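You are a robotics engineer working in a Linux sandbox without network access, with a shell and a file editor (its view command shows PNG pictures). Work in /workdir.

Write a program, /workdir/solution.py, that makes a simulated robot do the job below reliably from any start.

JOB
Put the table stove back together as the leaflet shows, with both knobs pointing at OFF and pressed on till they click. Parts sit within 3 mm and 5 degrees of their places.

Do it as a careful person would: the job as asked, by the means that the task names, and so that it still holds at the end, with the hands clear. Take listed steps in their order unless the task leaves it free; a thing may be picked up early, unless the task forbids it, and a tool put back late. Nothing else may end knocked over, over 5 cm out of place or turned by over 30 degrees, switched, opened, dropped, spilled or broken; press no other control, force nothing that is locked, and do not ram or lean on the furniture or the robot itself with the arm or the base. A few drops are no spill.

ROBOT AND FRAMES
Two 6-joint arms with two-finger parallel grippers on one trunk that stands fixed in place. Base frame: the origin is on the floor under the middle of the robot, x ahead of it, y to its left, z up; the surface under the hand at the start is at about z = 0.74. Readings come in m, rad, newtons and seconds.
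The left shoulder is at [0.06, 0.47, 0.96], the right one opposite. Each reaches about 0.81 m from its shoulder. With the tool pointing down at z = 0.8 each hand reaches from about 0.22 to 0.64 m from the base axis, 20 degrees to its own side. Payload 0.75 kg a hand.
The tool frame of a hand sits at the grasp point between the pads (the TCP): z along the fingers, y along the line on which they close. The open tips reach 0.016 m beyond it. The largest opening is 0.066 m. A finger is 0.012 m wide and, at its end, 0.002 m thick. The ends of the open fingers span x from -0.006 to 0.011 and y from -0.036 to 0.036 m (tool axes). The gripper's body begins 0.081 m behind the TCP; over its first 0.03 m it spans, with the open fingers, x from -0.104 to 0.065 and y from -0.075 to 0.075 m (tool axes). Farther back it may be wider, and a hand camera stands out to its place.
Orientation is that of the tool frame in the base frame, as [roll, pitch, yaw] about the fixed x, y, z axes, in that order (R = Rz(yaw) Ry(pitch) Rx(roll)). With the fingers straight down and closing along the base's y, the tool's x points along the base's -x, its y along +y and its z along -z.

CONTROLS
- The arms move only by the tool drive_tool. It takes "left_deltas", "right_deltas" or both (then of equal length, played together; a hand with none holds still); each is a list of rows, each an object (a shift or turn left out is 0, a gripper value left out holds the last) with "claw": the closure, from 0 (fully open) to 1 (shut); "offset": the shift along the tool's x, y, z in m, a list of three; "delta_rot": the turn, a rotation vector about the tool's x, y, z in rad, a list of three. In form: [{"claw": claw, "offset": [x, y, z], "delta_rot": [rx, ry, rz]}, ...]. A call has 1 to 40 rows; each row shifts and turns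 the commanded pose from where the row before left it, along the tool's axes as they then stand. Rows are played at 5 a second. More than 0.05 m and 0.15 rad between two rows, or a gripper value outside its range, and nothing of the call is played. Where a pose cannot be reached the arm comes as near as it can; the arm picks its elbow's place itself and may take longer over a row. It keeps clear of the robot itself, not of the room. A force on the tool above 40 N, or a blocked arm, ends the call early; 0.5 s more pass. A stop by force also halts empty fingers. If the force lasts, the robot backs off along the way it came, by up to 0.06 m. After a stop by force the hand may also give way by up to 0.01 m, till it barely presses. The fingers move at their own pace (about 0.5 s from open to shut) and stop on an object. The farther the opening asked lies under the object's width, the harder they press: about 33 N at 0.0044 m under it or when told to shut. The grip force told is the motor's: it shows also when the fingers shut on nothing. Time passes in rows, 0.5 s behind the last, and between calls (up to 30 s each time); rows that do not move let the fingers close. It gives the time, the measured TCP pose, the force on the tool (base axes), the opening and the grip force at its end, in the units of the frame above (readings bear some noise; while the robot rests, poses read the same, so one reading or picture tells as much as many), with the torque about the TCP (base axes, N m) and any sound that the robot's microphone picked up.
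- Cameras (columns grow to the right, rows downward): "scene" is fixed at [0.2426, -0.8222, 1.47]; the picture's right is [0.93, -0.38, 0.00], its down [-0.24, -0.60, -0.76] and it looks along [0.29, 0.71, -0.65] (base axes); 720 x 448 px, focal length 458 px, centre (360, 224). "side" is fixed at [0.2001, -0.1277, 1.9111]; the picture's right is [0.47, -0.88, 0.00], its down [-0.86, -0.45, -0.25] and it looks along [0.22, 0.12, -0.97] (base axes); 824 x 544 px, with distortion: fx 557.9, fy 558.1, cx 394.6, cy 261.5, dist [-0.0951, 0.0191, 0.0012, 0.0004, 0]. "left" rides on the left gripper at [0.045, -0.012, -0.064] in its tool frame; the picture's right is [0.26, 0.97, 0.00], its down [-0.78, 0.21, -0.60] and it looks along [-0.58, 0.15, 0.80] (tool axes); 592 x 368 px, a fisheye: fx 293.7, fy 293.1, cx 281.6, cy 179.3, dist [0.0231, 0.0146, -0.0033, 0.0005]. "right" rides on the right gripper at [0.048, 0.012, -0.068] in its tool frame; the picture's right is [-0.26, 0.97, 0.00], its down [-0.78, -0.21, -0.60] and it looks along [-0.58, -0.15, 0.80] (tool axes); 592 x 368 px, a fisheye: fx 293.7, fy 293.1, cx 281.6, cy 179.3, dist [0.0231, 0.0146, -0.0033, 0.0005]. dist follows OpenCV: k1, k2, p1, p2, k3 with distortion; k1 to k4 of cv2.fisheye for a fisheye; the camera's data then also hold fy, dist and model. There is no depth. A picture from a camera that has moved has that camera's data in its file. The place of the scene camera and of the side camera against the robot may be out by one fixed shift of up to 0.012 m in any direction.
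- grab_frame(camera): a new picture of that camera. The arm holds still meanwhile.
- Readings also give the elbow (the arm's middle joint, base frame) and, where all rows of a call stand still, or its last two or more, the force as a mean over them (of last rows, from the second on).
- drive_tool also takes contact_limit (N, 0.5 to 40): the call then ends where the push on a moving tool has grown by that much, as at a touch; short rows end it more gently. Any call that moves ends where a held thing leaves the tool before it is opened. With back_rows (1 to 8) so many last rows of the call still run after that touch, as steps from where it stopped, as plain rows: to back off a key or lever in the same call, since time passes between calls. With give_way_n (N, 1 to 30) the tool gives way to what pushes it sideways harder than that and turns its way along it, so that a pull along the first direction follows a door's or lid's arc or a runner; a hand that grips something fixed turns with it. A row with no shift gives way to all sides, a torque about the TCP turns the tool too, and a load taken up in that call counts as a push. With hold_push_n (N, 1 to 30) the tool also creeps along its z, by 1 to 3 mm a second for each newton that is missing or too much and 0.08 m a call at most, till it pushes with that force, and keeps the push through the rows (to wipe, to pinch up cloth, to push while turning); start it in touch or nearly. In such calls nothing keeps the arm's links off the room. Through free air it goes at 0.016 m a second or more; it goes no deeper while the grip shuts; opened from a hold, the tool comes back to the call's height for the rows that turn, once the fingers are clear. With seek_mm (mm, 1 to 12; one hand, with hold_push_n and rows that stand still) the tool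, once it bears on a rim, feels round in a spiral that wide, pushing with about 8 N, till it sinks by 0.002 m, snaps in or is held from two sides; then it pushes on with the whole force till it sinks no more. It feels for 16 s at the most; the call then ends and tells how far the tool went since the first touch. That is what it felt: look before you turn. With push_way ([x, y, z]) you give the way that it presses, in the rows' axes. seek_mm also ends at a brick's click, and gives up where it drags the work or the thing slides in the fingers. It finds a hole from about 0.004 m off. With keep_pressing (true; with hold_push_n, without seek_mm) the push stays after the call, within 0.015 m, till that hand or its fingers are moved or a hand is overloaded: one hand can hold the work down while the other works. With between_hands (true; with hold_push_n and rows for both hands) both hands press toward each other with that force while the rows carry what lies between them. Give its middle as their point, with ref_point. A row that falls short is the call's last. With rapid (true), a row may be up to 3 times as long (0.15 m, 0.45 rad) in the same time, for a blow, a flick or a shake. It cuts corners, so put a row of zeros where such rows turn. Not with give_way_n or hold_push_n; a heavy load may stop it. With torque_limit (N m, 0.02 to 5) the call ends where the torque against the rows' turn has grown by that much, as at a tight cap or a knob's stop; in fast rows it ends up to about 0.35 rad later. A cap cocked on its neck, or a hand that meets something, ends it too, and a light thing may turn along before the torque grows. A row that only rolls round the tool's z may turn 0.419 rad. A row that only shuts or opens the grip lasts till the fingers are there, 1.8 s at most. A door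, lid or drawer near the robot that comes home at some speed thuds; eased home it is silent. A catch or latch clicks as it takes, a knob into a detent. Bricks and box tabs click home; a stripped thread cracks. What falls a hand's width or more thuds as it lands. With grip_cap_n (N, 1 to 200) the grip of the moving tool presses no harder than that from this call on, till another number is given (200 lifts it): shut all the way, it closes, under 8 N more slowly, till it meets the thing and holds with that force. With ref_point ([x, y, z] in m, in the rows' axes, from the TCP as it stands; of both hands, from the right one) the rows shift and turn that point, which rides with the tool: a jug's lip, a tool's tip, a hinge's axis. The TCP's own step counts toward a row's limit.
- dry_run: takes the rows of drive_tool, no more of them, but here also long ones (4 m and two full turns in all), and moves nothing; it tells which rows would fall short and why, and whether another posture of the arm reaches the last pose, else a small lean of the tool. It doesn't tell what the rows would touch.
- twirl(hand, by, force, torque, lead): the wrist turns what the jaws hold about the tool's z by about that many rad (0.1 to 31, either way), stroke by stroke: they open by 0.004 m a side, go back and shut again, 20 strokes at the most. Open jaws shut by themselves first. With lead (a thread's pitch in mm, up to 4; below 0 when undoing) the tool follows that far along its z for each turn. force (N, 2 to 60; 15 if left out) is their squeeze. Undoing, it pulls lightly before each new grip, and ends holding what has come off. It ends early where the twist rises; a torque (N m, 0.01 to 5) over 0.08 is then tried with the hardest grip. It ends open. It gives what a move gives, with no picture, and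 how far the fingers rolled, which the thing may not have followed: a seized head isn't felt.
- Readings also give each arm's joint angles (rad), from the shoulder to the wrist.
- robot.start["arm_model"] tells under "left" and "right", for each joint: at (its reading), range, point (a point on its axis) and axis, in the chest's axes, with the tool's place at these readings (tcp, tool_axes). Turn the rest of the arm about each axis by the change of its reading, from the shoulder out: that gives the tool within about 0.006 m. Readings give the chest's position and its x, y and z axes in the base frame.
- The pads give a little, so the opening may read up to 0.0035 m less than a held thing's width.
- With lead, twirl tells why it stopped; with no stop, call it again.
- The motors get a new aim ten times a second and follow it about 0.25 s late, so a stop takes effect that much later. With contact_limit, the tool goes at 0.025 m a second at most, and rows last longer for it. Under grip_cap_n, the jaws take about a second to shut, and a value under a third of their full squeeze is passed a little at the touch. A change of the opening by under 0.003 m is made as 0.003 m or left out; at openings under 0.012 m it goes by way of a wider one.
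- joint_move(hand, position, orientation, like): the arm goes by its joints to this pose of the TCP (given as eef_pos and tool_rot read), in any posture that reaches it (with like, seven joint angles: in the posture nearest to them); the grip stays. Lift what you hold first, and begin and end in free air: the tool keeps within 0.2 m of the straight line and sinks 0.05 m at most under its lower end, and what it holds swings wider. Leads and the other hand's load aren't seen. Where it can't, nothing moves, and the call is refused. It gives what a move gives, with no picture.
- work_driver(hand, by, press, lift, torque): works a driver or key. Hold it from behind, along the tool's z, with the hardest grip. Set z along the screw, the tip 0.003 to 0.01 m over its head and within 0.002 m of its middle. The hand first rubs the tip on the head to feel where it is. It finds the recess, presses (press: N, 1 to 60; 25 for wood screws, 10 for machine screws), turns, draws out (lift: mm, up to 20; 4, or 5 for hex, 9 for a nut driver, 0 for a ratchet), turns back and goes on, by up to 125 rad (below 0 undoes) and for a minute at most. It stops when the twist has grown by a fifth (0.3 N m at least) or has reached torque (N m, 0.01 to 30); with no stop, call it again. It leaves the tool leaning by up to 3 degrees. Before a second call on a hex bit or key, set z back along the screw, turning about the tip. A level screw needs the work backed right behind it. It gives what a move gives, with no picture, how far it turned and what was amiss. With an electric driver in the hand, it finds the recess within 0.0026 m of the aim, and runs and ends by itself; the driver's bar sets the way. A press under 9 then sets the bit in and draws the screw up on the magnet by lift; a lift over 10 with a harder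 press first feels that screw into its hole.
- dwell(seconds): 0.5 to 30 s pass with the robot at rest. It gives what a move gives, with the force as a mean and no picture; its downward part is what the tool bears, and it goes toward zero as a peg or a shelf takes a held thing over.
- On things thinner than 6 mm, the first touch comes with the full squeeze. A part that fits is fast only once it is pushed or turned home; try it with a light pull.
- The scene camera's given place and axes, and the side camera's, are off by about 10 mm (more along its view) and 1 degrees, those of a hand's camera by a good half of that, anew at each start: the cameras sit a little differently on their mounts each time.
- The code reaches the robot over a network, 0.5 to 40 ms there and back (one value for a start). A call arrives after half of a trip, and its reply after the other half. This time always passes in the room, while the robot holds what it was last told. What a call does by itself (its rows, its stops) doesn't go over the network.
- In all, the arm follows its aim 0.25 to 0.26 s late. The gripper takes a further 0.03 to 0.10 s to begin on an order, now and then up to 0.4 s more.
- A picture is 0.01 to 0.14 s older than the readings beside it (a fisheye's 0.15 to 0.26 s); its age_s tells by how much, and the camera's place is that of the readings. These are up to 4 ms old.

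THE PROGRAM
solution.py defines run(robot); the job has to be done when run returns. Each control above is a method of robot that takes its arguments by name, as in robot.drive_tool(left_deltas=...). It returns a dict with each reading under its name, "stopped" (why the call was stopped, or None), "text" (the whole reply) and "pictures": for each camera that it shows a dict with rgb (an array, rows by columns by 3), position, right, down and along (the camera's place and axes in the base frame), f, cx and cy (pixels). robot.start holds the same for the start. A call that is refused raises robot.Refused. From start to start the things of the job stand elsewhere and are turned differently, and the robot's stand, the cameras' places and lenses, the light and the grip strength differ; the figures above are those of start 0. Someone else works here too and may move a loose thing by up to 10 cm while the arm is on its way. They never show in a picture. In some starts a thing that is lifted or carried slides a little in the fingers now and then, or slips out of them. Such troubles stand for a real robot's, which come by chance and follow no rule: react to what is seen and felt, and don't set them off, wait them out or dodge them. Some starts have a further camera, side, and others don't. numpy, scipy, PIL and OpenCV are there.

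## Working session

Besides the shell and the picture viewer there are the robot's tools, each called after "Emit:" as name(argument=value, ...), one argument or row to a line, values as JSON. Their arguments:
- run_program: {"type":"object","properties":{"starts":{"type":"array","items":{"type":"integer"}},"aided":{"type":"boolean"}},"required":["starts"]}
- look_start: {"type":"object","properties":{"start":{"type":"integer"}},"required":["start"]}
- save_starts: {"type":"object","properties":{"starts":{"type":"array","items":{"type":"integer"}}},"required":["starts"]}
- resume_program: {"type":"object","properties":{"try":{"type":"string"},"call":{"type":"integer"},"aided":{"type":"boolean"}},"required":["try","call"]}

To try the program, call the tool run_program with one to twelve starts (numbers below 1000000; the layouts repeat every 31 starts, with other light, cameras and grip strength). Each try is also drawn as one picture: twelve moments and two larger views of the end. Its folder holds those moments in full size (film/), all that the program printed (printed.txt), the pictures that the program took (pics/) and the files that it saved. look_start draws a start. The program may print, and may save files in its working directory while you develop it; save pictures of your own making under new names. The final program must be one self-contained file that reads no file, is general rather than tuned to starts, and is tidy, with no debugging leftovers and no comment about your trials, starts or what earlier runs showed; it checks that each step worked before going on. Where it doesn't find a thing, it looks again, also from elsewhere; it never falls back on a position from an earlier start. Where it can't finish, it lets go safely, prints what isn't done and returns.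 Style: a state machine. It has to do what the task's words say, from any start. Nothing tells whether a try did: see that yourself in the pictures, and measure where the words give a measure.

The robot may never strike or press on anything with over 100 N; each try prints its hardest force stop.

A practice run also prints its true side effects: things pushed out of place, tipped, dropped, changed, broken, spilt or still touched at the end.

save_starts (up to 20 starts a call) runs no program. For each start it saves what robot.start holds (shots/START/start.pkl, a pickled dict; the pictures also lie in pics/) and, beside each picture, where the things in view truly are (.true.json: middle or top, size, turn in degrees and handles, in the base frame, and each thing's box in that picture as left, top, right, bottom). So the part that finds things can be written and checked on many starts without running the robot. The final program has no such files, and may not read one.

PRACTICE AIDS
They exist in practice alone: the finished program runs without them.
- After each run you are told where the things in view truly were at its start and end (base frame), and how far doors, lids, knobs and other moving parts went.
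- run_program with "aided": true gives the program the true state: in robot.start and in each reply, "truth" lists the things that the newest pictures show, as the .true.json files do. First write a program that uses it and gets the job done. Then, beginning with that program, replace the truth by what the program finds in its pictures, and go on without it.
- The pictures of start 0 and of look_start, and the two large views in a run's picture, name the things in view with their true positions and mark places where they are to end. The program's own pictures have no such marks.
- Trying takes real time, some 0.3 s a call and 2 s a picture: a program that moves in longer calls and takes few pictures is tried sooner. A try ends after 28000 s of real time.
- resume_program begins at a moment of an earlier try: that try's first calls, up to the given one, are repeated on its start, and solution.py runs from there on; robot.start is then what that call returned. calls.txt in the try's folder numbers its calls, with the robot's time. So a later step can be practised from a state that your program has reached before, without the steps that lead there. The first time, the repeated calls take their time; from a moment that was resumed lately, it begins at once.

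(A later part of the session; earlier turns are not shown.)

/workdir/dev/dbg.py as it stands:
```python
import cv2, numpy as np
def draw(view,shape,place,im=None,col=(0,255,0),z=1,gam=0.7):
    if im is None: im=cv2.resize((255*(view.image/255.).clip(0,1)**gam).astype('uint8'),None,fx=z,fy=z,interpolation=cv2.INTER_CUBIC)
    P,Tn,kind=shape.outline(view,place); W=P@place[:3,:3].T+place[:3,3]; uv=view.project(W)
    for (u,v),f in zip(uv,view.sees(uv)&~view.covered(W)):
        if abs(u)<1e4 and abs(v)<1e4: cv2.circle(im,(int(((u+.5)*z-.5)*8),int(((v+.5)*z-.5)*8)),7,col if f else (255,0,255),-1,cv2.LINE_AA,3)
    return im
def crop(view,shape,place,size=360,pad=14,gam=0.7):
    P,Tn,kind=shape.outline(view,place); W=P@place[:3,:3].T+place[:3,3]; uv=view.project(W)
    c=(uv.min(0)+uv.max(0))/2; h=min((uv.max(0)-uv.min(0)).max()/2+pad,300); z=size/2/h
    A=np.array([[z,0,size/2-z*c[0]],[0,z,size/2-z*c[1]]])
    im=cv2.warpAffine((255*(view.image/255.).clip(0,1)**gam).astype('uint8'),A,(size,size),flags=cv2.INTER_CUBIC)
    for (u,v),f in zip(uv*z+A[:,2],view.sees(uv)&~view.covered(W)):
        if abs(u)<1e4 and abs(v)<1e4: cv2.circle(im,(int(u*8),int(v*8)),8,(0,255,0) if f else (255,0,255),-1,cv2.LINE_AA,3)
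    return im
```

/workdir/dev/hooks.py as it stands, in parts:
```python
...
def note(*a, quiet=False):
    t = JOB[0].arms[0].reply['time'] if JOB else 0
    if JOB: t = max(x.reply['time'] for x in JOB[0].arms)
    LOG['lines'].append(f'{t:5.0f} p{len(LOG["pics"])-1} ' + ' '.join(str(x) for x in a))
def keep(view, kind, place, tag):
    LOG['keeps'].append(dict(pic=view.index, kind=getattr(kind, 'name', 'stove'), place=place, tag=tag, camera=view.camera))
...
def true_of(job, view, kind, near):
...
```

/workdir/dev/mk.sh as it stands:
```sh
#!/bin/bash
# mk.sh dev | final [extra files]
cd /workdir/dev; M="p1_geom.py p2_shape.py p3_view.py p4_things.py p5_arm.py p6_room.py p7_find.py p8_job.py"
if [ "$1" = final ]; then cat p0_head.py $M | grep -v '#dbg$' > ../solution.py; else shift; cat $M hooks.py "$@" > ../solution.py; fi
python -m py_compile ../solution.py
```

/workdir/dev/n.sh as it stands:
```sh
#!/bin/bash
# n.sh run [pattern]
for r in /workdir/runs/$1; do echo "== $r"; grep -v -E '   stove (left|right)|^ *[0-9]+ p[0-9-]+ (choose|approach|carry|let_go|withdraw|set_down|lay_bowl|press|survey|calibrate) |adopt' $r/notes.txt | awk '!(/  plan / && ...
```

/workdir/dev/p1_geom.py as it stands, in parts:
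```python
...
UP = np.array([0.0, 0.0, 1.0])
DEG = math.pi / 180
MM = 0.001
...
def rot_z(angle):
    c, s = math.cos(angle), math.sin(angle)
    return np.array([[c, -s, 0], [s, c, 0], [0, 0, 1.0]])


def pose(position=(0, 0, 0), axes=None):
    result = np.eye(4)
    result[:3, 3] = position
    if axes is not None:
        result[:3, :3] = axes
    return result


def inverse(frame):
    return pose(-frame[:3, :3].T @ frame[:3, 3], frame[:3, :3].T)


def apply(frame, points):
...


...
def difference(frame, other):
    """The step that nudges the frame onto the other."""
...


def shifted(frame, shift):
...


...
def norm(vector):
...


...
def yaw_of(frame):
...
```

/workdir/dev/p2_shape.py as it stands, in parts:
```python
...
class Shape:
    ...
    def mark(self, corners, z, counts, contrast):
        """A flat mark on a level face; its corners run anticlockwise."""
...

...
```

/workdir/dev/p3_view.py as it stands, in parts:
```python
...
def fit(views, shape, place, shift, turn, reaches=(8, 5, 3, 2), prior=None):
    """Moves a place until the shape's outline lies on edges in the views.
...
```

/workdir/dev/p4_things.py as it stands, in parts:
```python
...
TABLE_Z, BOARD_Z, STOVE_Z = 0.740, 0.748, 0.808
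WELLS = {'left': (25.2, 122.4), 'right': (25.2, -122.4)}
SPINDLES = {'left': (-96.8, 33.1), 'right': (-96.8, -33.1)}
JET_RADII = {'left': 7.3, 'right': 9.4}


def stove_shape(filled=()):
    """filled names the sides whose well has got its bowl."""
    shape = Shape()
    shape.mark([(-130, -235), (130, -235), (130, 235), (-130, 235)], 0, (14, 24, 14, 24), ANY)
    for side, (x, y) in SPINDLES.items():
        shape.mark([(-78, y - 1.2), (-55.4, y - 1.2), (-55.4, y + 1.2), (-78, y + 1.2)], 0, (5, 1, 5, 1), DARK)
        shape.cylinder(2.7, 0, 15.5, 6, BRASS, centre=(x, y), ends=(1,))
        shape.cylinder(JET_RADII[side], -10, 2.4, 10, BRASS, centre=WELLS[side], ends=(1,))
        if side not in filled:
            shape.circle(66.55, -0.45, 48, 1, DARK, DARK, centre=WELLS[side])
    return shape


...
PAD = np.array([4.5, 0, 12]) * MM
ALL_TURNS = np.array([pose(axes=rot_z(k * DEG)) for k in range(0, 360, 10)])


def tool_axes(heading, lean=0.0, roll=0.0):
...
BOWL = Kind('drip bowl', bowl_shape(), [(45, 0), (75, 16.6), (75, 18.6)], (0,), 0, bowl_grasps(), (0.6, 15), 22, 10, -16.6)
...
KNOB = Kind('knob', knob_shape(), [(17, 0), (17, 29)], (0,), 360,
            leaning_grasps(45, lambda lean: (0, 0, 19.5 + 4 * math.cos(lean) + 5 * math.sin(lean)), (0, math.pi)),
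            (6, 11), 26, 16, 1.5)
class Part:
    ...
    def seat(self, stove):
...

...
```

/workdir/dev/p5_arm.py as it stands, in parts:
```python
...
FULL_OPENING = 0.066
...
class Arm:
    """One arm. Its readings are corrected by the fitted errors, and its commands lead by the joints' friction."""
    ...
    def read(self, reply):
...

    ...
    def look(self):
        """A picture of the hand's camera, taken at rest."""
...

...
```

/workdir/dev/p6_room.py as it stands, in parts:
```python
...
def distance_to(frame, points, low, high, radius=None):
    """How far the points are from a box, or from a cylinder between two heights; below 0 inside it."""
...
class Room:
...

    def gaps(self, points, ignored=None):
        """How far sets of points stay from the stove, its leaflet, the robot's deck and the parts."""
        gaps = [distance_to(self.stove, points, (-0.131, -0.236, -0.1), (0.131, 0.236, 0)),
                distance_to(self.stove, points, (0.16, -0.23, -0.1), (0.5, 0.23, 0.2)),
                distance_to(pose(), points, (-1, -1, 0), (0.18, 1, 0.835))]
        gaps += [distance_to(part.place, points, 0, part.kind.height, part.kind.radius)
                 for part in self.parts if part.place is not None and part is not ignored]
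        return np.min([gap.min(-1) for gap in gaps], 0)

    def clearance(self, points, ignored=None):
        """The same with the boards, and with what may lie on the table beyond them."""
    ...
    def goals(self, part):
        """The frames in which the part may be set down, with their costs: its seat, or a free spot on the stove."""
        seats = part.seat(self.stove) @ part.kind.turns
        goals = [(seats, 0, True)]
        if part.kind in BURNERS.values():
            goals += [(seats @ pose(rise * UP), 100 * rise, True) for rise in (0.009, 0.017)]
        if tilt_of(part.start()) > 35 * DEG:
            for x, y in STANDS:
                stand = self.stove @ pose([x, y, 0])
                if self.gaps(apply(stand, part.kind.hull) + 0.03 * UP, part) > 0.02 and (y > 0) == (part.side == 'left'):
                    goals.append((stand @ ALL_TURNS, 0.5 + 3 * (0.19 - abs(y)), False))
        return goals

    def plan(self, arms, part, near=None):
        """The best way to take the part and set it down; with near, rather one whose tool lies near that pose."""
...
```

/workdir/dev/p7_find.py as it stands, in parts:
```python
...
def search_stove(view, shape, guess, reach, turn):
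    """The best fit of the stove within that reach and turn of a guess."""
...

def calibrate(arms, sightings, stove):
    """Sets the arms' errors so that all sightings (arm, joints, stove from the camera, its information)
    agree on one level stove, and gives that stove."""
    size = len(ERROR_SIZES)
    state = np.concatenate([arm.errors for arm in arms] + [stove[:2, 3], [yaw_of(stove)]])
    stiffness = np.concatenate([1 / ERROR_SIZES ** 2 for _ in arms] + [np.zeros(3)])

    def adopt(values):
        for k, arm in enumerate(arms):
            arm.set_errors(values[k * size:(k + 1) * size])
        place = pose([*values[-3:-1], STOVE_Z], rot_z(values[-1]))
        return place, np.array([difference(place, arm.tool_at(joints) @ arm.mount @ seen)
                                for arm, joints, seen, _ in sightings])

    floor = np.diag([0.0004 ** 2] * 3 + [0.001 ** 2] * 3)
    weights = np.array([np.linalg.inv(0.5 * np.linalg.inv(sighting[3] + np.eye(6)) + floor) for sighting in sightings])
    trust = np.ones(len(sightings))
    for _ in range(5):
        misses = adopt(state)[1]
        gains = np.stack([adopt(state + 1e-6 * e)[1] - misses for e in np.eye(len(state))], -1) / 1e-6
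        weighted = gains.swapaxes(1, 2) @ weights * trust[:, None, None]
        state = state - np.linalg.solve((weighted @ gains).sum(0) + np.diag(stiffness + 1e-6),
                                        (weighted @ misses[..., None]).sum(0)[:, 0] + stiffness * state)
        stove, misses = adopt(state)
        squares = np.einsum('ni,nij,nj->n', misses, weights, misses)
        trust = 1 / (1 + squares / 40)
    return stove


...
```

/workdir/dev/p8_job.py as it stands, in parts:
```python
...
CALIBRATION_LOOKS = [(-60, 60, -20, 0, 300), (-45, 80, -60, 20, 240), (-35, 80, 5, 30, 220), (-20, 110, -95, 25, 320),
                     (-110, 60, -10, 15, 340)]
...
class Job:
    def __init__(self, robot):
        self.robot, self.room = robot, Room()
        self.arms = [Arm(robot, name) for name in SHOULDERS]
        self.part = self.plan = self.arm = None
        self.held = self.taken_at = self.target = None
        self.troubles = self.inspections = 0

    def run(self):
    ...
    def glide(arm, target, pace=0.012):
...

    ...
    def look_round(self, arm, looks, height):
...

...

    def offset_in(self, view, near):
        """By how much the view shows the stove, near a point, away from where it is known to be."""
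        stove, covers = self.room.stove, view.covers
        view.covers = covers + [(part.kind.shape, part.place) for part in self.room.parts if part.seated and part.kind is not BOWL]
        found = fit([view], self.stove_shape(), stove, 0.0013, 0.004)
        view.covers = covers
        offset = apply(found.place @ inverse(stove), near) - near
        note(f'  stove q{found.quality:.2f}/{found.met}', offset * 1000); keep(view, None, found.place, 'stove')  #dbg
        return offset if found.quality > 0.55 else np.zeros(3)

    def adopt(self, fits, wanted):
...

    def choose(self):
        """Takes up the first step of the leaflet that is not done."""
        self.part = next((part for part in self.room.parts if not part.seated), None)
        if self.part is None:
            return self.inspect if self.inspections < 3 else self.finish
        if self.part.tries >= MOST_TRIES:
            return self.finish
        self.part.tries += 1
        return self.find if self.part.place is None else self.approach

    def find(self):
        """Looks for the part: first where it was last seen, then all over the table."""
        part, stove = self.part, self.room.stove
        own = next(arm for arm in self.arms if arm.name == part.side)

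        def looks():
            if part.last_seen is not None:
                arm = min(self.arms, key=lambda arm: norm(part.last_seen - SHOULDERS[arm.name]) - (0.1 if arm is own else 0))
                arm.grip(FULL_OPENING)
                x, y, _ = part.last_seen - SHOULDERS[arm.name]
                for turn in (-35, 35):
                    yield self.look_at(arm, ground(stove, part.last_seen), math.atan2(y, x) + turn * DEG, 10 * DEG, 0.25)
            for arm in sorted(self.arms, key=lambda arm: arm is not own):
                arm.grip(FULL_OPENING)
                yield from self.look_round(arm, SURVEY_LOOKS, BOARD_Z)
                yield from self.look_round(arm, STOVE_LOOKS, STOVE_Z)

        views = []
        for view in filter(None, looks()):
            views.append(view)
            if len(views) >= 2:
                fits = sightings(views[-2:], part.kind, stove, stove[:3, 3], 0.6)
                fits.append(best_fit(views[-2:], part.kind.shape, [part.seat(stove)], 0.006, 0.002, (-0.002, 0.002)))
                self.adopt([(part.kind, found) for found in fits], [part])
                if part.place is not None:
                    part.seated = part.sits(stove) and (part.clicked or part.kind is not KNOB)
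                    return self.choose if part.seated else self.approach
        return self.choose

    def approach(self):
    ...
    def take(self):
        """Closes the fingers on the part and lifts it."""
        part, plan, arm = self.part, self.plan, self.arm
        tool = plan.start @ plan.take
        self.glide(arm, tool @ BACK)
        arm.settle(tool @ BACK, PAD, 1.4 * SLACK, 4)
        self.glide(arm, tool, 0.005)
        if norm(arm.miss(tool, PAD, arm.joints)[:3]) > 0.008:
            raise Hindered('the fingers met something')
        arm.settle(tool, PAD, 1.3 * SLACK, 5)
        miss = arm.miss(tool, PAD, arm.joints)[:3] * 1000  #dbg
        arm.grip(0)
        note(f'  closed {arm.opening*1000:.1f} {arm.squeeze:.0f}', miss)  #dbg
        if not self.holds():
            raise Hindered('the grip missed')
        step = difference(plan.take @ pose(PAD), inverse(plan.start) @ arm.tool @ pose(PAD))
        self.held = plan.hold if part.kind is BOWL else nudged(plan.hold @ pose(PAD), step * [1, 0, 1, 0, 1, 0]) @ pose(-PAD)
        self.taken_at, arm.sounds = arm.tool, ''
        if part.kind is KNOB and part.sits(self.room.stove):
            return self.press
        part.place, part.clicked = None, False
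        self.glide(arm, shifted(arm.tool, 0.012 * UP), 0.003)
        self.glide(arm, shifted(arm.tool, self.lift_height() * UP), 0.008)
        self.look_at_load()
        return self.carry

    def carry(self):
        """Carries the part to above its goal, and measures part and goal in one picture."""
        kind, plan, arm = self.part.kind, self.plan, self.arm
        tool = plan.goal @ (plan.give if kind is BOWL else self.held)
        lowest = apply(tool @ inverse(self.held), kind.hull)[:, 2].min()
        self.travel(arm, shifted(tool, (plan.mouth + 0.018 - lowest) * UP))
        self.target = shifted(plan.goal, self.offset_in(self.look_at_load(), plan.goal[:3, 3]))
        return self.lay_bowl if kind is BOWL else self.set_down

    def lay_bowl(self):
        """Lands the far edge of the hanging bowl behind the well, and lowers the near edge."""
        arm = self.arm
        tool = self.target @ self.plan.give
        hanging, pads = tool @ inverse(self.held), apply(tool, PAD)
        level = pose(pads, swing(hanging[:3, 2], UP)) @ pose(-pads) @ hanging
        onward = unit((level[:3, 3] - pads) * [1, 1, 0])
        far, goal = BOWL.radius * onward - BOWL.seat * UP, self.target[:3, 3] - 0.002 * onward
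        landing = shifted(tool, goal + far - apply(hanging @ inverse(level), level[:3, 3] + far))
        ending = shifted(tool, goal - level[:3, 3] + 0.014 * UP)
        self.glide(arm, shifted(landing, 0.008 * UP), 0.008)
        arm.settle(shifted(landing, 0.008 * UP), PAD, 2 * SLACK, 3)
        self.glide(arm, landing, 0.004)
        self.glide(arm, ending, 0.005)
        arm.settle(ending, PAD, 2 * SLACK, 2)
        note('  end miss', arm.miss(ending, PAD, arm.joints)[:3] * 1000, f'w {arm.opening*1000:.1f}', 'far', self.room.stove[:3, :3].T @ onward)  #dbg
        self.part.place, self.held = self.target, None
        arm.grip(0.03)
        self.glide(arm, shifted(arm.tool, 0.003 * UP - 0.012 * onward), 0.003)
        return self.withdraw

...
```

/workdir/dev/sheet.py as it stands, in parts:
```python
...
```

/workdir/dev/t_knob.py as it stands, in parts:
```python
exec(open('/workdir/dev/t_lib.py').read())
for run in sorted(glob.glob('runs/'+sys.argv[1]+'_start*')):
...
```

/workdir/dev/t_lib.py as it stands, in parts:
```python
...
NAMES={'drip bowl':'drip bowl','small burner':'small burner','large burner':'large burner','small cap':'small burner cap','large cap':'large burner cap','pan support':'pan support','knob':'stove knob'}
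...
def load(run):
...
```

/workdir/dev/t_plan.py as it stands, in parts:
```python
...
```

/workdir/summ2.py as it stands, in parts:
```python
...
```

```bash
cd /workdir/dev; python - <<'E'
import re
def sub(f,a,b,n=1):
    s=open(f).read(); assert s.count(a)>=1,(f,a); open(f,'w').write(s.replace(a,b) if n==0 else s.replace(a,b,n))
sub('p4_things.py',"JET_RADII = {'left': 7.3, 'right': 9.4}\n","JET_RADII = {'left': 7.3, 'right': 9.4}\nLUG = (64.5, 64.5)  # four lugs stand round each well, on its diagonals\n")
sub('p6_room.py','''        """How far sets of points stay from the stove, its leaflet, the robot's deck and the parts."""
        gaps = [distance_to(self.stove, points, (-0.131, -0.236, -0.1), (0.131, 0.236, 0)),
                distance_to(self.stove, points, (0.16, -0.23, -0.1), (0.5, 0.23, 0.2)),
                distance_to(pose(), points, (-1, -1, 0), (0.18, 1, 0.835))]
''','''        """How far sets of points stay from the stove, its leaflet, the robot's deck and the parts."""
        half = apply(inverse(self.stove), points)
        half[..., 1] = abs(half[..., 1])
        gaps = [distance_to(self.stove, points, (-0.131, -0.236, -0.1), (0.131, 0.236, 0)),
                distance_to(self.stove, points, (0.16, -0.23, -0.1), (0.5, 0.23, 0.2)),
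                distance_to(pose(np.array([*LUG, 0]) * MM), abs(half - np.array([*WELLS['left'], 0]) * MM), 0, 0.007, 0.008),
                distance_to(pose(np.array([*SPINDLES['left'], 0]) * MM), half, 0, 0.016, 0.004),
                distance_to(pose(), points, (-1, -1, 0), (0.18, 1, 0.835))]
''')
sub('p6_room.py','''        seats = part.seat(self.stove) @ part.kind.turns
        goals = [(seats, 0, True)]
''','''        seats = part.seat(self.stove) @ (TURNS_BETWEEN_LUGS if part.kind is BOWL else part.kind.turns)
        goals = [(seats, 0, True)]
''')
sub('p4_things.py',"for k in range(0, 360, 10)])\n","for k in range(0, 360, 10)])\nTURNS_BETWEEN_LUGS = np.array([pose(axes=rot_z(k * DEG)) for k in range(0, 360, 10) if abs(k % 90 - 45) > 10])\n")
sub('p6_room.py','''    def gaps(self, points''','''    def move_stove(self, stove):
        """The stove stands elsewhere now, and the parts in their seats with it."""
        for part in self.parts:
            if part.seated:
                part.place = stove @ inverse(self.stove) @ part.place
        self.stove = stove

    def gaps(self, points''')
sub('p8_job.py','''    def offset_in(self, view, near):
        """By how much the view shows the stove, near a point, away from where it is known to be."""
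        stove, covers = self.room.stove, view.covers
        view.covers = covers + [(part.kind.shape, part.place) for part in self.room.parts if part.seated and part.kind is not BOWL]
        found = fit([view], self.stove_shape(), stove, 0.0013, 0.004)
        view.covers = covers
        offset = apply(found.place @ inverse(stove), near) - near
        note(f'  stove q{found.quality:.2f}/{found.met}', offset * 1000); keep(view, None, found.place, 'stove')  #dbg
        return offset if found.quality > 0.55 else np.zeros(3)
''','''    def covers(self):
        return [(part.kind.shape, part.place) for part in self.room.parts if part.seated and part.kind is not BOWL]

    def offset_in(self, view, near):
        """By how much the view shows the stove, near a point, away from where it is known to be."""
        stove = self.room.stove
        view.covers += self.covers()
        found = fit([view], self.stove_shape(), stove, 0.0013, 0.004)
        offset = apply(found.place @ inverse(stove), near) - near
        note(f'  stove q{found.quality:.2f}/{found.met}', offset * 1000); keep(view, None, found.place, 'stove')  #dbg
        self.stove_doubted = found.quality < 0.6 or norm(offset) > 0.003
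        return offset if found.quality > 0.55 else np.zeros(3)
''')
sub('p8_job.py',"        self.troubles = self.inspections = 0\n","        self.stove_doubted = self.stove_checked = False\n        self.troubles = self.inspections = 0\n")
sub('p8_job.py','''    def choose(self):
        """Takes up the first step of the leaflet that is not done."""
''','''    def check_stove(self):
        """Finds the stove anew with a free hand's camera, in case it has been moved."""
        holding, shape, old = self.held is not None, self.stove_shape(), self.room.stove
        arm = next(arm for arm in self.arms if (arm is self.arm) != holding)
        arm.grip(FULL_OPENING)
        views = list(self.look_round(arm, CALIBRATION_LOOKS[2:], STOVE_Z))
        for view in views:
            view.covers = self.covers()
        guesses = [old] + [search_stove(view, shape, old, 0.11, 15 * DEG).place for view in views]
        stove = level_stove(views, shape, guesses)
        note('  stove now', difference(old, stove) * 1000)  #dbg
        self.stove_doubted, self.stove_checked = False, True
        if abs(apply(inverse(old) @ stove, STOVE_CORNERS) - STOVE_CORNERS).max() > 0.0025:
            self.room.move_stove(stove)
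            self.plan.goal = stove @ inverse(old) @ self.plan.goal
            if not holding:
                self.part.place, self.part.seated = None, False
        return self.carry if holding else self.choose

    def choose(self):
        """Takes up the first step of the leaflet that is not done."""
''')
sub('p8_job.py',"        self.taken_at, arm.sounds = arm.tool, ''\n","        self.taken_at, self.stove_checked, arm.sounds = arm.tool, False, ''\n")
sub('p8_job.py',"        return self.lay_bowl if kind is BOWL else self.set_down\n","        if self.stove_doubted and not self.stove_checked:\n            return self.check_stove\n        return self.lay_bowl if kind is BOWL else self.set_down\n")
sub('p8_job.py',"and (part.clicked or part.kind is not KNOB)\n        return self.choose\n\n    def recover","and (part.clicked or part.kind is not KNOB)\n        return self.check_stove if self.stove_doubted else self.choose\n\n    def recover")
sub('p8_job.py',"        arm.grip(0.03)\n        self.glide(arm, shifted(arm.tool, 0.003 * UP - 0.012 * onward), 0.003)\n","        o = f'  release F {arm.force}'  #dbg\n        arm.grip(0.03)\n        o += f' {arm.force}'  #dbg\n        self.glide(arm, shifted(arm.tool, 0.003 * UP - 0.012 * onward), 0.003)\n        note(o, arm.force)  #dbg\n")
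sub('p7_find.py','''def calibrate(arms''','''def level_stove(views, shape, guesses):
    """The level stove, near one of the guesses, that suits the views best."""
    fits = [fit(views, shape, pose([*guess[:2, 3], STOVE_Z], rot_z(yaw_of(guess))), (0.01, 0.01, 0.0002),
                (0.0002, 0.0002, 0.03), (8, 6, 4, 3, 2)) for guess in guesses]
    best = max(fits, key=lambda found: found.met * (found.quality > 0.55))
    return best.place if best.quality > 0.55 else guesses[0]


def calibrate(arms''')
sub('p4_things.py',"WELLS = {","STOVE_CORNERS = np.array([(-130, -235, 0), (130, -235, 0), (130, 235, 0), (-130, 235, 0)]) * MM\nWELLS = {")
sub('p4_things.py',"shape.mark([(-130, -235), (130, -235), (130, 235), (-130, 235)], 0,","shape.mark(STOVE_CORNERS[:, :2] / MM, 0,")
E
cat > x1.py <<'E'

def _peek(arm, tag):
    job = JOB[0]
    if job.part is None or job.part.kind is not KNOB or job.part.place is None: return
    v = arm.look(); keep(v, KNOB, job.part.place, tag)
    note('  peek', tag, 'pad', (apply(arm.tool, PAD) - apply(job.part.place, KNOB.middle)) * 1000, 'F', arm.force, true_of(job, v, KNOB, job.part.place))
_settle, _grip = Arm.settle, Arm.grip
def settle(self, target, point, slack, tries=10):
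    if point is PAD and tries == 5: _peek(self, 'arrived')
    r = _settle(self, target, point, slack, tries)
    if point is PAD and tries in (4, 5): _peek(self, 'settled')
    return r
def grip(self, opening, **o):
    r = _grip(self, opening, **o)
    if opening == 0: _peek(self, 'closed')
    return r
Arm.settle, Arm.grip = settle, grip
E
export OMP_NUM_THREADS=1; python t_plan.py 10 2 15 18 0; ./mk.sh dev x1.py
```

```text
10 l0.7/40 r0.2/35 l4.9/60+9 r0.6/30 l6.4/60 r0.6/30 l3.7/40 r0.4/20 r1.3/30 r0.2/15 2.7s
 2 l0.2/35 r0.1/35 [1.0 29>50] l0.9/40 r0.4/30 l0.7/40 r0.4/20 l1.3/35 r0.2/10 l1.3/35 r0.2/15 3.8s
15 l0.2/35 r0.2/35 [1.1 10>70] l0.3/25 r0.9/40 l0.5/20 r1.1/40 l0.2/15 r0.5/25 l0.2/15 r1.5/35 3.0s
18 l0.1/35 r0.1/35 l0.7/35 r0.5/25 l0.8/35 r0.5/25 l0.3/25 r0.2/15 l1.1/35 r0.2/15 2.4s
 0 l0.2/35 r0.1/35 l0.2/10 r0.1/10 l0.2/10 r0.1/10 l0.0/0 r0.1/5 l0.1/5 r0.1/5 2.6s
```

Emit:
run_program(
  starts=[10,11,4,9],
  aided=true,
)

```text
start 10: the program ran to its end; ended at 522 s after 315 calls; force stops 0; side effects: none; picture: runs/023_start10/film.png
truly, at the start (base frame, m): table stove middle [0.66, -0.1, 0.782], turned -90.0 degrees; drip bowl middle [0.528, 0.289, 0.757], turned -88.0 degrees; pan support middle [0.742, 0.374, 0.766], turned 74.0 degrees; small burner middle [0.43, 0.135, 0.76], turned 89.0 degrees; small burner cap middle [0.431, 0.02, 0.755], turned 116.0 degrees; drip bowl middle [0.478, -0.535, 0.757], turned -6.0 degrees; pan support middle [0.698, -0.465, 0.767], turned -45.0 degrees; large burner middle [0.453, -0.301, 0.768], turned -45.0 degrees; large burner cap middle [0.519, -0.402, 0.755], turned -9.0 degrees; stove knob middle [0.465, -0.069, 0.762], turned -125.0 degrees; stove knob middle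 [0.465, -0.131, 0.762], turned -55.0 degrees; narrow white board middle [0.465, -0.1, 0.744], turned -90.0 degrees
truly, at the end (base frame, m): table stove middle [0.66, -0.1, 0.782], turned -90.0 degrees; drip bowl middle [0.689, 0.022, 0.8], turned -27.0 degrees; pan support middle [0.742, 0.374, 0.766], turned 74.0 degrees; small burner middle [0.686, 0.022, 0.805], turned 168.0 degrees; small burner cap middle [0.431, 0.02, 0.755], turned 116.0 degrees; drip bowl middle [0.688, -0.222, 0.8], turned 98.0 degrees; pan support middle [0.698, -0.465, 0.767], turned -45.0 degrees; large burner middle [0.686, -0.222, 0.805], turned 62.0 degrees; large burner cap middle [0.519, -0.402, 0.755], turned -9.0 degrees; stove knob middle [0.465, -0.069, 0.762], turned -125.0 degrees; stove knob middle [0.465, -0.131, 0.762], turned -55.0 degrees; white cake box right front ear middle [0.511, 0.549, 0.741], turned to -0.0 degrees (shut 90.0, open 0.0); white cake box inner wall middle [0.458, 0.66, 0.741], turned to -0.0 degrees (shut 90.0, open 0.0); white cake box wall top middle [0.485, 0.66, 0.741], turned to -0.0 degrees (shut 90.0, open 0.0); white cake box front wall middle [0.513, 0.66, 0.741], turned to -0.0 degrees (shut 90.0, open 0.0); long grey board middle [0.61, -0.465, 0.744], turned -90.0 degrees
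truly, parts that move: white cake box right side turns from 90 (shut) to 0 (open) degrees: -0 at the start, -0 to -0 on the way, -0 at the end; white cake box right front ear turns from 90 (shut) to 0 (open) degrees: -0 at the start, -0 to -0 on the way, -0 at the end; white cake box inner wall turns from 90 (shut) to 0 (open) degrees: -0 at the start, -0 to -0 on the way, -0 at the end; white cake box wall top turns from 90 (shut) to 0 (open) degrees: -0 at the start, -0 to -0 on the way, -0 at the end; white cake box front wall turns from 90 (shut) to 0 (open) degrees: -0 at the start, -0 to -0 on the way, -0 at the end; white cake box right back ear turns from 90 (shut) to 0 (open) degrees: 0 at the start, 0 to 0 on the way, 0 at the end; white cake box right lid wing turns from 90 (shut) to 0 (open) degrees: 0 at the start, 0 to 0 on the way, 0 at the end
not done: the left small cap is not in its place
not done: the right large cap is not in its place
not done: the left pan support is not in its place
not done: the right pan support is not in its place
not done: the left knob is not in its place
not done: the right knob is not in its place
tries [1, 1, 1, 1, 8, 0, 0, 0, 0, 0] cpu 92

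start 11: the program ran to its end; ended at 923 s after 620 calls; force stops 0; side effects: none; picture: runs/023_start11/film.png
truly, at the start (base frame, m): table stove middle [0.56, 0.0, 0.782], turned -90.0 degrees; drip bowl middle [0.394, 0.447, 0.757], turned -103.0 degrees; pan support middle [0.626, 0.474, 0.767], turned -108.0 degrees; small burner middle [0.342, 0.253, 0.76], turned -131.0 degrees; small burner cap middle [0.366, 0.097, 0.755], turned -91.0 degrees; drip bowl middle [0.359, -0.413, 0.757], turned -108.0 degrees; pan support middle [0.598, -0.365, 0.767], turned -45.0 degrees; large burner middle [0.354, -0.195, 0.768], turned 50.0 degrees; large burner cap middle [0.364, -0.083, 0.755], turned -91.0 degrees; stove knob middle [0.366, 0.038, 0.762], turned -126.0 degrees; stove knob middle [0.365, -0.024, 0.762], turned -56.0 degrees; narrow white board middle [0.365, 0.007, 0.744], turned -91.0 degrees; long grey board middle [0.51, -0.365, 0.744], turned -90.0 degrees; long white board middle [0.526, 0.403, 0.744], turned -93.0 degrees
truly, at the end (base frame, m): table stove middle [0.56, 0.0, 0.782], turned -90.0 degrees; drip bowl middle [0.588, 0.122, 0.8], turned 145.0 degrees; pan support middle [0.585, 0.123, 0.827], turned -135.0 degrees; small burner middle [0.586, 0.123, 0.805], turned 56.0 degrees; small burner cap middle [0.586, 0.122, 0.826], turned -75.0 degrees; drip bowl middle [0.585, -0.12, 0.8], turned 155.0 degrees; pan support middle [0.585, -0.121, 0.827], turned -45.0 degrees; large burner middle [0.586, -0.122, 0.805], turned -4.0 degrees; large burner cap middle [0.585, -0.122, 0.826], turned -101.0 degrees; stove knob middle [0.464, 0.033, 0.824], turned -90.0 degrees; stove knob middle [0.464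, -0.033, 0.824], turned -90.0 degrees; white cake box right front ear middle [0.411, 0.65, 0.741], turned to -0.0 degrees (shut 90.0, open 0.0); long grey board middle [0.51, -0.365, 0.744], turned -90.0 degrees; long white board middle [0.526, 0.403, 0.744], turned -93.0 degrees; white cake box right side middle [0.518, 0.65, 0.741], turned to -0.0 degrees (shut 90.0, open 0.0); white cake box inner wall middle [0.358, 0.76, 0.741], turned to -0.0 degrees (shut 90.0, open 0.0)
truly, parts that move: white cake box right side turns from 90 (shut) to 0 (open) degrees: -0 at the start, -0 to -0 on the way, -0 at the end; white cake box right back ear turns from 90 (shut) to 0 (open) degrees: 0 at the start, 0 to 0 on the way, 0 at the end; white cake box right front ear turns from 90 (shut) to 0 (open) degrees: -0 at the start, -0 to -0 on the way, -0 at the end; white cake box inner wall turns from 90 (shut) to 0 (open) degrees: -0 at the start, -0 to -0 on the way, -0 at the end; white cake box front wall turns from 90 (shut) to 0 (open) degrees: -0 at the start, -0 to -0 on the way, -0 at the end; white cake box right lid wing turns from 90 (shut) to 0 (open) degrees: 0 at the start, 0 to 0 on the way, 0 at the end
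left small burner: stopped in row 6 (left hand): the held thing left the tool; the commanded pose is now the measured one
tries [1, 1, 3, 1, 1, 1, 1, 2, 1, 1] cpu 90

start 4: the program ran to its end; ended at 800 s after 565 calls; force stops 0; side effects: none; picture: runs/023_start4/film.png
truly, at the start (base frame, m): table stove middle [0.551, -0.085, 0.782], turned -90.0 degrees; drip bowl middle [0.341, 0.307, 0.757], turned -174.0 degrees; pan support middle [0.627, 0.313, 0.767], turned 28.0 degrees; small burner middle [0.359, 0.109, 0.768], turned 71.0 degrees; small burner cap middle [0.365, -0.01, 0.755], turned -90.0 degrees; drip bowl middle [0.443, -0.479, 0.757], turned -85.0 degrees; pan support middle [0.631, -0.461, 0.767], turned -40.0 degrees; large burner middle [0.361, -0.284, 0.768], turned 85.0 degrees; large burner cap middle [0.365, -0.19, 0.755], turned -90.0 degrees; stove knob middle [0.365, -0.069, 0.762], turned -125.0 degrees; stove knob middle [0.365, -0.131, 0.762], turned -55.0 degrees; narrow white board middle [0.365, -0.1, 0.744], turned -90.0 degrees; long white board middle [0.489, 0.28, 0.744], turned -90.0 degrees; long grey board middle [0.543, -0.469, 0.744], turned -85.0 degrees
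truly, at the end (base frame, m): table stove middle [0.551, -0.085, 0.782], turned -90.0 degrees; drip bowl middle [0.578, 0.036, 0.8], turned -48.0 degrees; pan support middle [0.577, 0.038, 0.827], turned -45.0 degrees; small burner middle [0.578, 0.037, 0.805], turned -23.0 degrees; small burner cap middle [0.577, 0.037, 0.826], turned -87.0 degrees; drip bowl middle [0.579, -0.207, 0.8], turned -56.0 degrees; pan support middle [0.575, -0.207, 0.827], turned 46.0 degrees; large burner middle [0.576, -0.208, 0.805], turned 76.0 degrees; large burner cap middle [0.576, -0.208, 0.826], turned -110.0 degrees; stove knob middle [0.455, -0.052, 0.824], turned -90.0 degrees; stove knob middle [0.455, -0.118, 0.824], turned -90.0 degrees; white cake box right front ear middle [0.411, 0.55, 0.741], turned to -0.0 degrees (shut 90.0, open 0.0); white cake box inner wall middle [0.358, 0.66, 0.741], turned to -0.0 degrees (shut 90.0, open 0.0); white cake box wall top middle [0.385, 0.66, 0.741], turned to -0.0 degrees (shut 90.0, open 0.0); white cake box front wall middle [0.412, 0.66, 0.741], turned to -0.0 degrees (shut 90.0, open 0.0); long grey board middle [0.543, -0.469, 0.744], turned -85.0 degrees
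truly, parts that move: white cake box right side turns from 90 (shut) to 0 (open) degrees: -0 at the start, -0 to -0 on the way, -0 at the end; white cake box right back ear turns from 90 (shut) to 0 (open) degrees: 0 at the start, 0 to 0 on the way, 0 at the end; white cake box right front ear turns from 90 (shut) to 0 (open) degrees: -0 at the start, -0 to -0 on the way, -0 at the end; white cake box inner wall turns from 90 (shut) to 0 (open) degrees: -0 at the start, -0 to -0 on the way, -0 at the end; white cake box wall top turns from 90 (shut) to 0 (open) degrees: -0 at the start, -0 to -0 on the way, -0 at the end; white cake box front wall turns from 90 (shut) to 0 (open) degrees: -0 at the start, -0 to -0 on the way, -0 at the end; white cake box right lid wing turns from 90 (shut) to 0 (open) degrees: 0 at the start, 0 to 0 on the way, 0 at the end
tries [1, 1, 1, 1, 1, 1, 1, 1, 1, 1] cpu 79

start 9: the program ran to its end; ended at 872 s after 617 calls; force stops 0; side effects: none; picture: runs/023_start9/film.png
truly, at the start (base frame, m): table stove middle [0.559, 0.003, 0.782], turned -90.0 degrees; drip bowl middle [0.407, 0.428, 0.757], turned 33.0 degrees; pan support middle [0.652, 0.49, 0.765], turned -128.0 degrees; small burner middle [0.321, 0.239, 0.76], turned 153.0 degrees; small burner cap middle [0.341, 0.13, 0.755], turned -150.0 degrees; drip bowl middle [0.41, -0.365, 0.757], turned -90.0 degrees; pan support middle [0.598, -0.365, 0.767], turned -45.0 degrees; large burner middle [0.365, -0.238, 0.76], turned -74.0 degrees; large burner cap middle [0.352, -0.087, 0.755], turned -93.0 degrees; stove knob middle [0.36, 0.034, 0.762], turned -128.0 degrees; stove knob middle [0.356, -0.028, 0.762], turned -58.0 degrees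; narrow white board middle [0.358, 0.003, 0.744], turned -93.0 degrees; long white board middle [0.533, 0.398, 0.744], turned -89.0 degrees
truly, at the end (base frame, m): table stove middle [0.559, 0.003, 0.782], turned -90.0 degrees; drip bowl middle [0.588, 0.125, 0.8], turned -96.0 degrees; pan support middle [0.585, 0.125, 0.827], turned 134.0 degrees; small burner middle [0.585, 0.125, 0.805], turned -84.0 degrees; small burner cap middle [0.585, 0.125, 0.826], turned -180.0 degrees; drip bowl middle [0.584, -0.117, 0.8], turned -126.0 degrees; pan support middle [0.584, -0.119, 0.827], turned -45.0 degrees; large burner middle [0.584, -0.119, 0.805], turned -35.0 degrees; large burner cap middle [0.584, -0.119, 0.826], turned -134.0 degrees; stove knob middle [0.463, 0.037, 0.824], turned -90.0 degrees; stove knob middle [0.462, -0.029, 0.824], turned -91.0 degrees; white cake box right front ear middle [0.411, 0.649, 0.741], turned to -0.0 degrees (shut 90.0, open 0.0); long grey board middle [0.51, -0.365, 0.744], turned -90.0 degrees; long white board middle [0.533, 0.398, 0.744], turned -89.0 degrees; white cake box right side middle [0.518, 0.649, 0.741], turned to -0.0 degrees (shut 90.0, open 0.0); white cake box inner wall middle [0.358, 0.76, 0.741], turned to -0.0 degrees (shut 90.0, open 0.0)
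truly, parts that move: white cake box right side turns from 90 (shut) to 0 (open) degrees: -0 at the start, -0 to -0 on the way, -0 at the end; white cake box right back ear turns from 90 (shut) to 0 (open) degrees: 0 at the start, 0 to 0 on the way, 0 at the end; white cake box right front ear turns from 90 (shut) to 0 (open) degrees: -0 at the start, -0 to -0 on the way, -0 at the end; white cake box inner wall turns from 90 (shut) to 0 (open) degrees: -0 at the start, -0 to -0 on the way, -0 at the end; white cake box right lid wing turns from 90 (shut) to 0 (open) degrees: 0 at the start, 0 to 0 on the way, 0 at the end; white cake box back wall turns from 90 (shut) to 0 (open) degrees: 0 at the start, 0 to 0 on the way, 0 at the end
left pan support: stopped in row 13 (left hand): the held thing left the tool; the commanded pose is now the measured one
right knob: no clear way
tries [1, 1, 1, 1, 1, 1, 2, 1, 1, 2] cpu 85
```

```bash
cd /workdir/dev; ./n.sh 023_start10 | sed -n '1,60p' | grep -v '^p[0-9]* take' | cut -c1-150 | head -42; ./n.sh '023_start11' 'peek|load.*|release' | tail -16 | cut -c1-150;  ./n.sh '023_start*' 'release|stove now'
```

```text
== /workdir/runs/023_start10
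p21 plan left cost 0.83 lean 25>40 final True
p22 pre left drip bowl s0.59 q0.72/48 at [-132.8 387.5 -50.1] tilt 0 moved [1.5 -1.1 -0.4]
p22 plan left cost 0.85 lean 25>40 final True
p22 closed 13.6 28 [-0.7 -0.2 0.5]
p23 load w 6.0 q0.84/43 [-0.9 -1.1 1.5 13.4 -34.8] TRUE [1.7 1.2 -0.2] tilt 28 yaw 3 z -22
p24 load w 6.0 q0.71/37 [-0.1 0.5 0.9 -3.2 -0.2] TRUE [1.2 1.9 -1.8] tilt 13 yaw 62 z 15
p24 stove q1.00/10 [0.6 -1.3 0.1]
p24 end miss [-0.7 -0.7 -0.1] w 7.2 far [0.9 -0.5 0.]
p24 release F [1.1 -1. 4.3] [9.5 -7.5 4.6] [14.9 -11.1 1.5]
p25 stove q0.84/27 [-0.6 -1.9 0.2]
p25 after q0.90/82 [3.4 -0.2 0.9] tilt 0.8 yaw -120.0 TRUE [3.8 -0.4 -0.7] tilt 0 yaw 63 z -17
p25 plan right cost 0.13 lean 25>35 final True
p26 pre right drip bowl s0.77 q0.87/96 at [-183.9 -434. -50.6] tilt 0 moved [0.3 0.5 0.3]
p26 plan right cost 0.14 lean 25>35 final True
p26 closed 13.0 28 [0.6 -0. -0.3]
p27 load w 6.0 q0.79/75 [-0.1 -1.5 0.8 -5.8 -54.6] TRUE [2.1 -1.4 -0.1] tilt 27 yaw 84 z -18
p28 load w 5.6 q0.74/70 [-0.4 -0.1 0.4 0.8 -33.9] TRUE [1.4 1.2 -1.5] tilt 19 yaw -172 z 10
p28 stove q1.00/17 [0.8 0.3 -1.1]
p28 end miss [-1.3 -0.5 -1.3] w 7.7 far [1. 0. 0.]
p28 release F [-0.3 -0.5 4.6] [5.2 1.2 3.9] [11. 3.6 0.6]
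p29 stove q0.86/93 [0.6 -0.1 0.5]
p29 after q0.87/119 [0.9 -1.5 0.5] tilt 0.6 yaw -90.0 TRUE [2.8 0.4 -0.7] tilt 0 yaw -172 z -17
p29 plan left cost 5.02 lean 60>60 final True
p30 pre left small burner s0.74 q0.94/64 at [-230.2 234. -47.7] tilt 0 moved [2.4 -1.1 -1.4]
p30 plan left cost 5.08 lean 60>60 final True
p30 closed 44.2 28 [0.1 0.1 -0.4]
p31 load w 44.2 q0.88/60 [-1.4 -0.7 0.7 5. -7.3] TRUE [-0.1 -0.1 0.2] tilt 0 yaw 178 z -24
p32 load w 44.2 q0.74/48 [0.8 1. -0.3 -2.1 1.7] TRUE [0.8 -0.5 -1.4] tilt 0 yaw -102 z 24
p32 stove q0.79/34 [0.7 -0. -0.4]
p32 down [-0.5 -0.1 -0.4] (-1.4,-0.6,4.5)F1 (1.0,-1.6,5.6)F5 (0.4,-0.6,2.1)F2
p32 rest [0.4 -0.6 2.1]
p33 stove q0.80/40 [0.9 0.2 -0.1]
p33 after q0.87/40 [1. -1. -0.2] tilt 0.4 yaw -30.0 TRUE [0.8 -0.4 -0.5] tilt 0 yaw -102 z -23
p33 plan right cost 0.62 lean 30>30 final True
p34 pre right large burner s0.59 q0.72/51 at [-207.9 -200.1 -40.9] tilt 1 moved [0.9 0.9 -1.7]
p34 closed 57.1 28 [0.1 0.3 -0.5]
p35 load w 57.1 q0.81/50 [-0.4 0.4 0.2 13.1 10.8] TRUE [0.8 -0.8 0.9] tilt 0 yaw 45 z -17
p36 load w 56.4 q0.84/53 [0.2 -0.4 0.8 -7.4 -3.8] TRUE [1.6 1.2 -1.3] tilt 0 yaw 150 z 19
p36 stove q0.81/13 [-0.4 -0.2 0.1]
p36 down [-0.4 0. -1.4] (-1.6,1.0,25.8)F1 (-0.7,-0.4,19.7)F1 (-1.2,-1.2,11.9)F0 (1.0,0.2,10.7)F1 (2.2,0.8,10.2)F3 (-0.1,-0.5,3.8)F2 (-0.1,-0.5,1.1)F2
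p36 rest [-0.1 -0.5 1.1]
p59 load w 4.5 q0.97/36 [-0.9 0.5 -2.6 0.9 59.4] TRUE [0.8 0.6 -1.7] tilt 4 yaw -45 z 17
p62 load w 4.5 q0.89/47 [-0.2 0. -0.1 -3.3 -0.8] TRUE [0.6 1. -1.7] tilt 1 yaw 45 z -25
p63 load w 4.5 q0.83/44 [0.3 0. -0.1 1.4 1.6] TRUE [1. 0.2 -1.7] tilt 1 yaw 45 z 18
p64 load w 4.5 q0.83/44 [0.2 0. -0.3 0.6 0.8] TRUE [0. 0.6 -1.4] tilt 0 yaw 45 z 24
p67 peek settled pad [-4.7 2.6 31.5] F [-5.2 7.2 2.] TRUE [1.6 0.4 -1.4] tilt 0 yaw -36 z -60
p68 peek arrived pad [1.5 -1.7 11.2] F [-5.1 6.8 3.1] TRUE [2.6 -0.6 -1.4] tilt 0 yaw -36 z -60
p69 peek settled pad [-0.2 0.5 11.] F [-2.5 4. 2.5] TRUE [0.6 1.4 -1.4] tilt 0 yaw -36 z -60
p70 peek closed pad [0.4 0.3 11.2] F [0. -1.4 3.9] TRUE [1.6 0.4 -0.4] tilt 1 yaw -35 z -60
p71 load w 7.7 q0.91/42 [1.6 0.5 -1.4 -21.2 13.4] TRUE [-0.1 0.4 1.] tilt 1 yaw -35 z -17
p72 load w 7.7 q0.76/34 [-0.4 -0.9 0.1 2.8 10.1] TRUE [0.9 0.6 0.] tilt 1 yaw -1 z 31
p75 peek settled pad [-5.9 -3.8 31.3] F [0.1 -1. 3.6] TRUE [0.8 1.2 -1.] tilt 0 yaw 34 z -60
p76 peek arrived pad [-1.1 0.3 10.8] F [-5.3 -8.7 3.5] TRUE [1.8 1.2 -1.] tilt 0 yaw 35 z -60
p77 peek settled pad [-1. 0.4 10.8] F [-6. -7.5 3.5] TRUE [1.8 1.2 -1.] tilt 0 yaw 35 z -60
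p78 peek closed pad [-0.3 1. 11.3] F [-4. -7.2 2.5] TRUE [0.8 2.2 -0.] tilt 1 yaw 34 z -60
p79 load w 7.7 q1.00/28 [2.8 0.3 -0.7 6.6 15.8] TRUE [-0. 0.4 0.4] tilt 1 yaw 34 z -19
p80 load w 7.7 q0.97/28 [0.4 -0.2 -0.5 7.9 -2.8] TRUE [-0.4 0.9 0.8] tilt 1 yaw 0 z 34
== /workdir/runs/023_start10
p24 release F [1.1 -1. 4.3] [9.5 -7.5 4.6] [14.9 -11.1 1.5]
p28 release F [-0.3 -0.5 4.6] [5.2 1.2 3.9] [11. 3.6 0.6]
== /workdir/runs/023_start11
p24 release F [-5. 5.7 5.1] [0.4 1.7 1.7] [10. -7.9 -0.3]
p28 release F [-4.9 -0.7 3.9] [-2.3 0.9 6.6] [12.4 6. 0.3]
p35 stove now [-0. -0.2 -0. 0. -0. -1.6]
== /workdir/runs/023_start4
p24 release F [-4.3 2.5 5.3] [-1.5 0. 1.4] [9.4 -7.8 -0.4]
p28 release F [-1.2 -2.7 3.7] [1.5 -1.2 6.1] [8.1 4.6 -1.]
== /workdir/runs/023_start9
p24 release F [3.5 -2.1 4.9] [1.1 2.4 0.8] [9.8 -7. 0.5]
p28 release F [-2.6 1. 5.1] [2.9 2.2 8.2] [9.6 5.8 -1.4]
```

```bash
cd /workdir/dev; cat > t_end.py <<'E'
exec(open('/workdir/dev/t_lib.py').read())
import collections
R=collections.defaultdict(list)
for run in sorted(glob.glob('runs/'+sys.argv[1]+'_start*')):
    L=load(run.split('/')[1]); last={}
    for e in L['pics']:
        T=e['truth'] or []; st=[t for t in T if t['name']=='table stove']
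        if not st: continue
        S=pose([*st[0]['centre'][:2],STOVE_Z],rot_z((st[0]['yaw']+90)*DEG))
        for t in T:
            c=apply(inverse(S),t['centre'])*1000; sg=np.sign(c[1]); c[:2]-=(-96,33*sg) if t['name']=='stove knob' else (26,122.4*sg)
            if norm(c[:2])<8 and t['name'] in NAMES.values() and c[2]<21: last[t['name'].replace('small ','').replace('large ',''),sg]=c[:2]
    for (n,sg),c in last.items(): R[n].append(c)
for n,c in R.items():
    c=np.array(c); print(n,len(c),'mean',c.mean(0),'r',np.sort(np.hypot(*c.T))[-20:])
print(np.array(R['drip bowl']).T)
E
python t_end.py '02[0123]'; ./n.sh 023_start10 | tail -n +44 | cut -c1-150 | head -12; ./n.sh 023_start9 | tail -22 | cut -c1-150 | head -14
```

```text
drip bowl 35 mean [0.6 0.6] r [2.  2.  2.  2.1 2.1 2.4 2.4 2.4 2.4 2.4 2.6 2.6 2.6 2.6 2.6 3.  3.  3.  3.1 3.4]
burner 32 mean [-0.   0.1] r [0.4 0.4 0.4 0.4 0.4 0.4 0.6 0.6 0.6 0.9 0.9 1.1 1.1 1.1 1.1 1.1 1.1 1.1 1.2 1.2]
burner cap 29 mean [-0.3 -0.1] r [0.4 0.6 0.6 0.9 1.1 1.1 1.1 1.1 1.1 1.1 1.1 1.2 1.2 1.2 1.2 1.2 1.2 1.2 1.7 2. ]
pan support 30 mean [-0.3  0.4] r [0.4 0.6 1.1 1.1 1.1 1.1 1.2 1.2 1.2 1.7 1.7 1.7 1.7 1.7 1.7 1.7 1.8 2.  2.  2. ]
stove knob 30 mean [-0.   0.2] r [0.  0.  0.  0.  0.  0.  0.  0.  0.  0.  0.  0.  0.  0.  0.5 0.6 1.  1.  1.  1.4]
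[[-1.   0.   1.   1.   1.  -0.  -0.1 -0.9  1.   0.   1.  -0.   1.2  2.  -1.  -0.  -1.   2.  -1.  -0.1 -0.9  3.  -2.  -0.   2.   1.   2.   3.   2.   2.  -1.   1.   2.
   3.  -1. ]
 [-0.4  2.4 -0.4  2.4  0.6  2.4 -1.9  2.8 -0.4  2.4 -2.4  2.4 -1.3  0.6  2.4 -2.4  1.4  0.6  0.4  0.1  0.8  1.6  2.4 -1.4  0.4  0.6  0.4 -0.4  0.4 -0.4  2.4 -1.4  0.4
  -0.4  2.4]]
p36 stove q0.81/13 [-0.4 -0.2 0.1]
p36 down [-0.4 0. -1.4] (-1.6,1.0,25.8)F1 (-0.7,-0.4,19.7)F1 (-1.2,-1.2,11.9)F0 (1.0,0.2,10.7)F1 (2.2,0.8,10.2)F3 (-0.1,-0.5,3.8)F2 (-0.1,-0.5,1.1)F2
p36 rest [-0.1 -0.5 1.1]
p37 stove q1.00/18 [-0.5 -0.5 -0.2]
p37 after q0.81/55 [0.5 -0.3 -0.] tilt 0.1 yaw 20.0 TRUE [0.8 0.4 -0.5] tilt 0 yaw 152 z -23
p37 plan left cost 5.75 lean 60>60 final True
p38 pre left small cap s0.62 q0.90/47 at [-228.8 119.4 -53.6] tilt 0 moved [2.5 -0.8 -1.3]
p38 NO PLAN
p38 find left small cap
p40 NO PLAN
p40 find left small cap
p42 NO PLAN
p74 take right knob
p75 peek settled pad [-4.3 -3.5 31.6] F [2.5 4.2 -4.8] TRUE [-0.3 1.4 -1.1] tilt 0 yaw 31 z -60
p76 peek arrived pad [-1.4 -0.7 11.5] F [-5.6 -9.2 2.7] TRUE [0.7 3.4 -1.1] tilt 0 yaw 30 z -60
p77 peek settled pad [0.4 -0.2 11.5] F [-6.4 -9.2 4.2] TRUE [2.7 4.4 -1.1] tilt 0 yaw 30 z -60
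p78 peek closed pad [1.2 1.7 12.1] F [-3.4 -4.2 3.8] TRUE [4.7 5.4 -0.1] tilt 1 yaw 31 z -60
p78 closed 8.0 31 [-0.5 0.1 -1.4]
p79 load w 8.0 q0.54/20 [4.5 0.1 2.6 -14.8 -119.5] TRUE [2.1 2.7 -2.2] tilt 0 yaw 31 z -20
p80 load w 8.0 q0.92/33 [0.7 0.2 -1.8 5. 16.1] TRUE [-0.4 0.3 -1.6] tilt 6 yaw -1 z 26
p80 stove q0.69/11 [1.5 -0.1 0.3]
p80 down [-0.2 0.4 0.4] (0.2,0.1,16.5)F2 (-0.4,-0.1,14.1)F2 (-0.3,0.8,6.4)F3 (-0.5,0.7,4.4)F7 (-0.4,0.8,4.2)F10 (-0.4,0.9,4.1)F10
p80 !! right None snap
p80 press [-6.3 -4.4 30.2] 25 True
p81 stove q0.81/34 [1.1 0.2 0.9]
p81 after q0.83/53 [0.3 -0.2 -0.8] tilt 0.5 yaw -0.1 TRUE [-0.2 1.1 -0.] tilt 0 yaw -1 z 1
```

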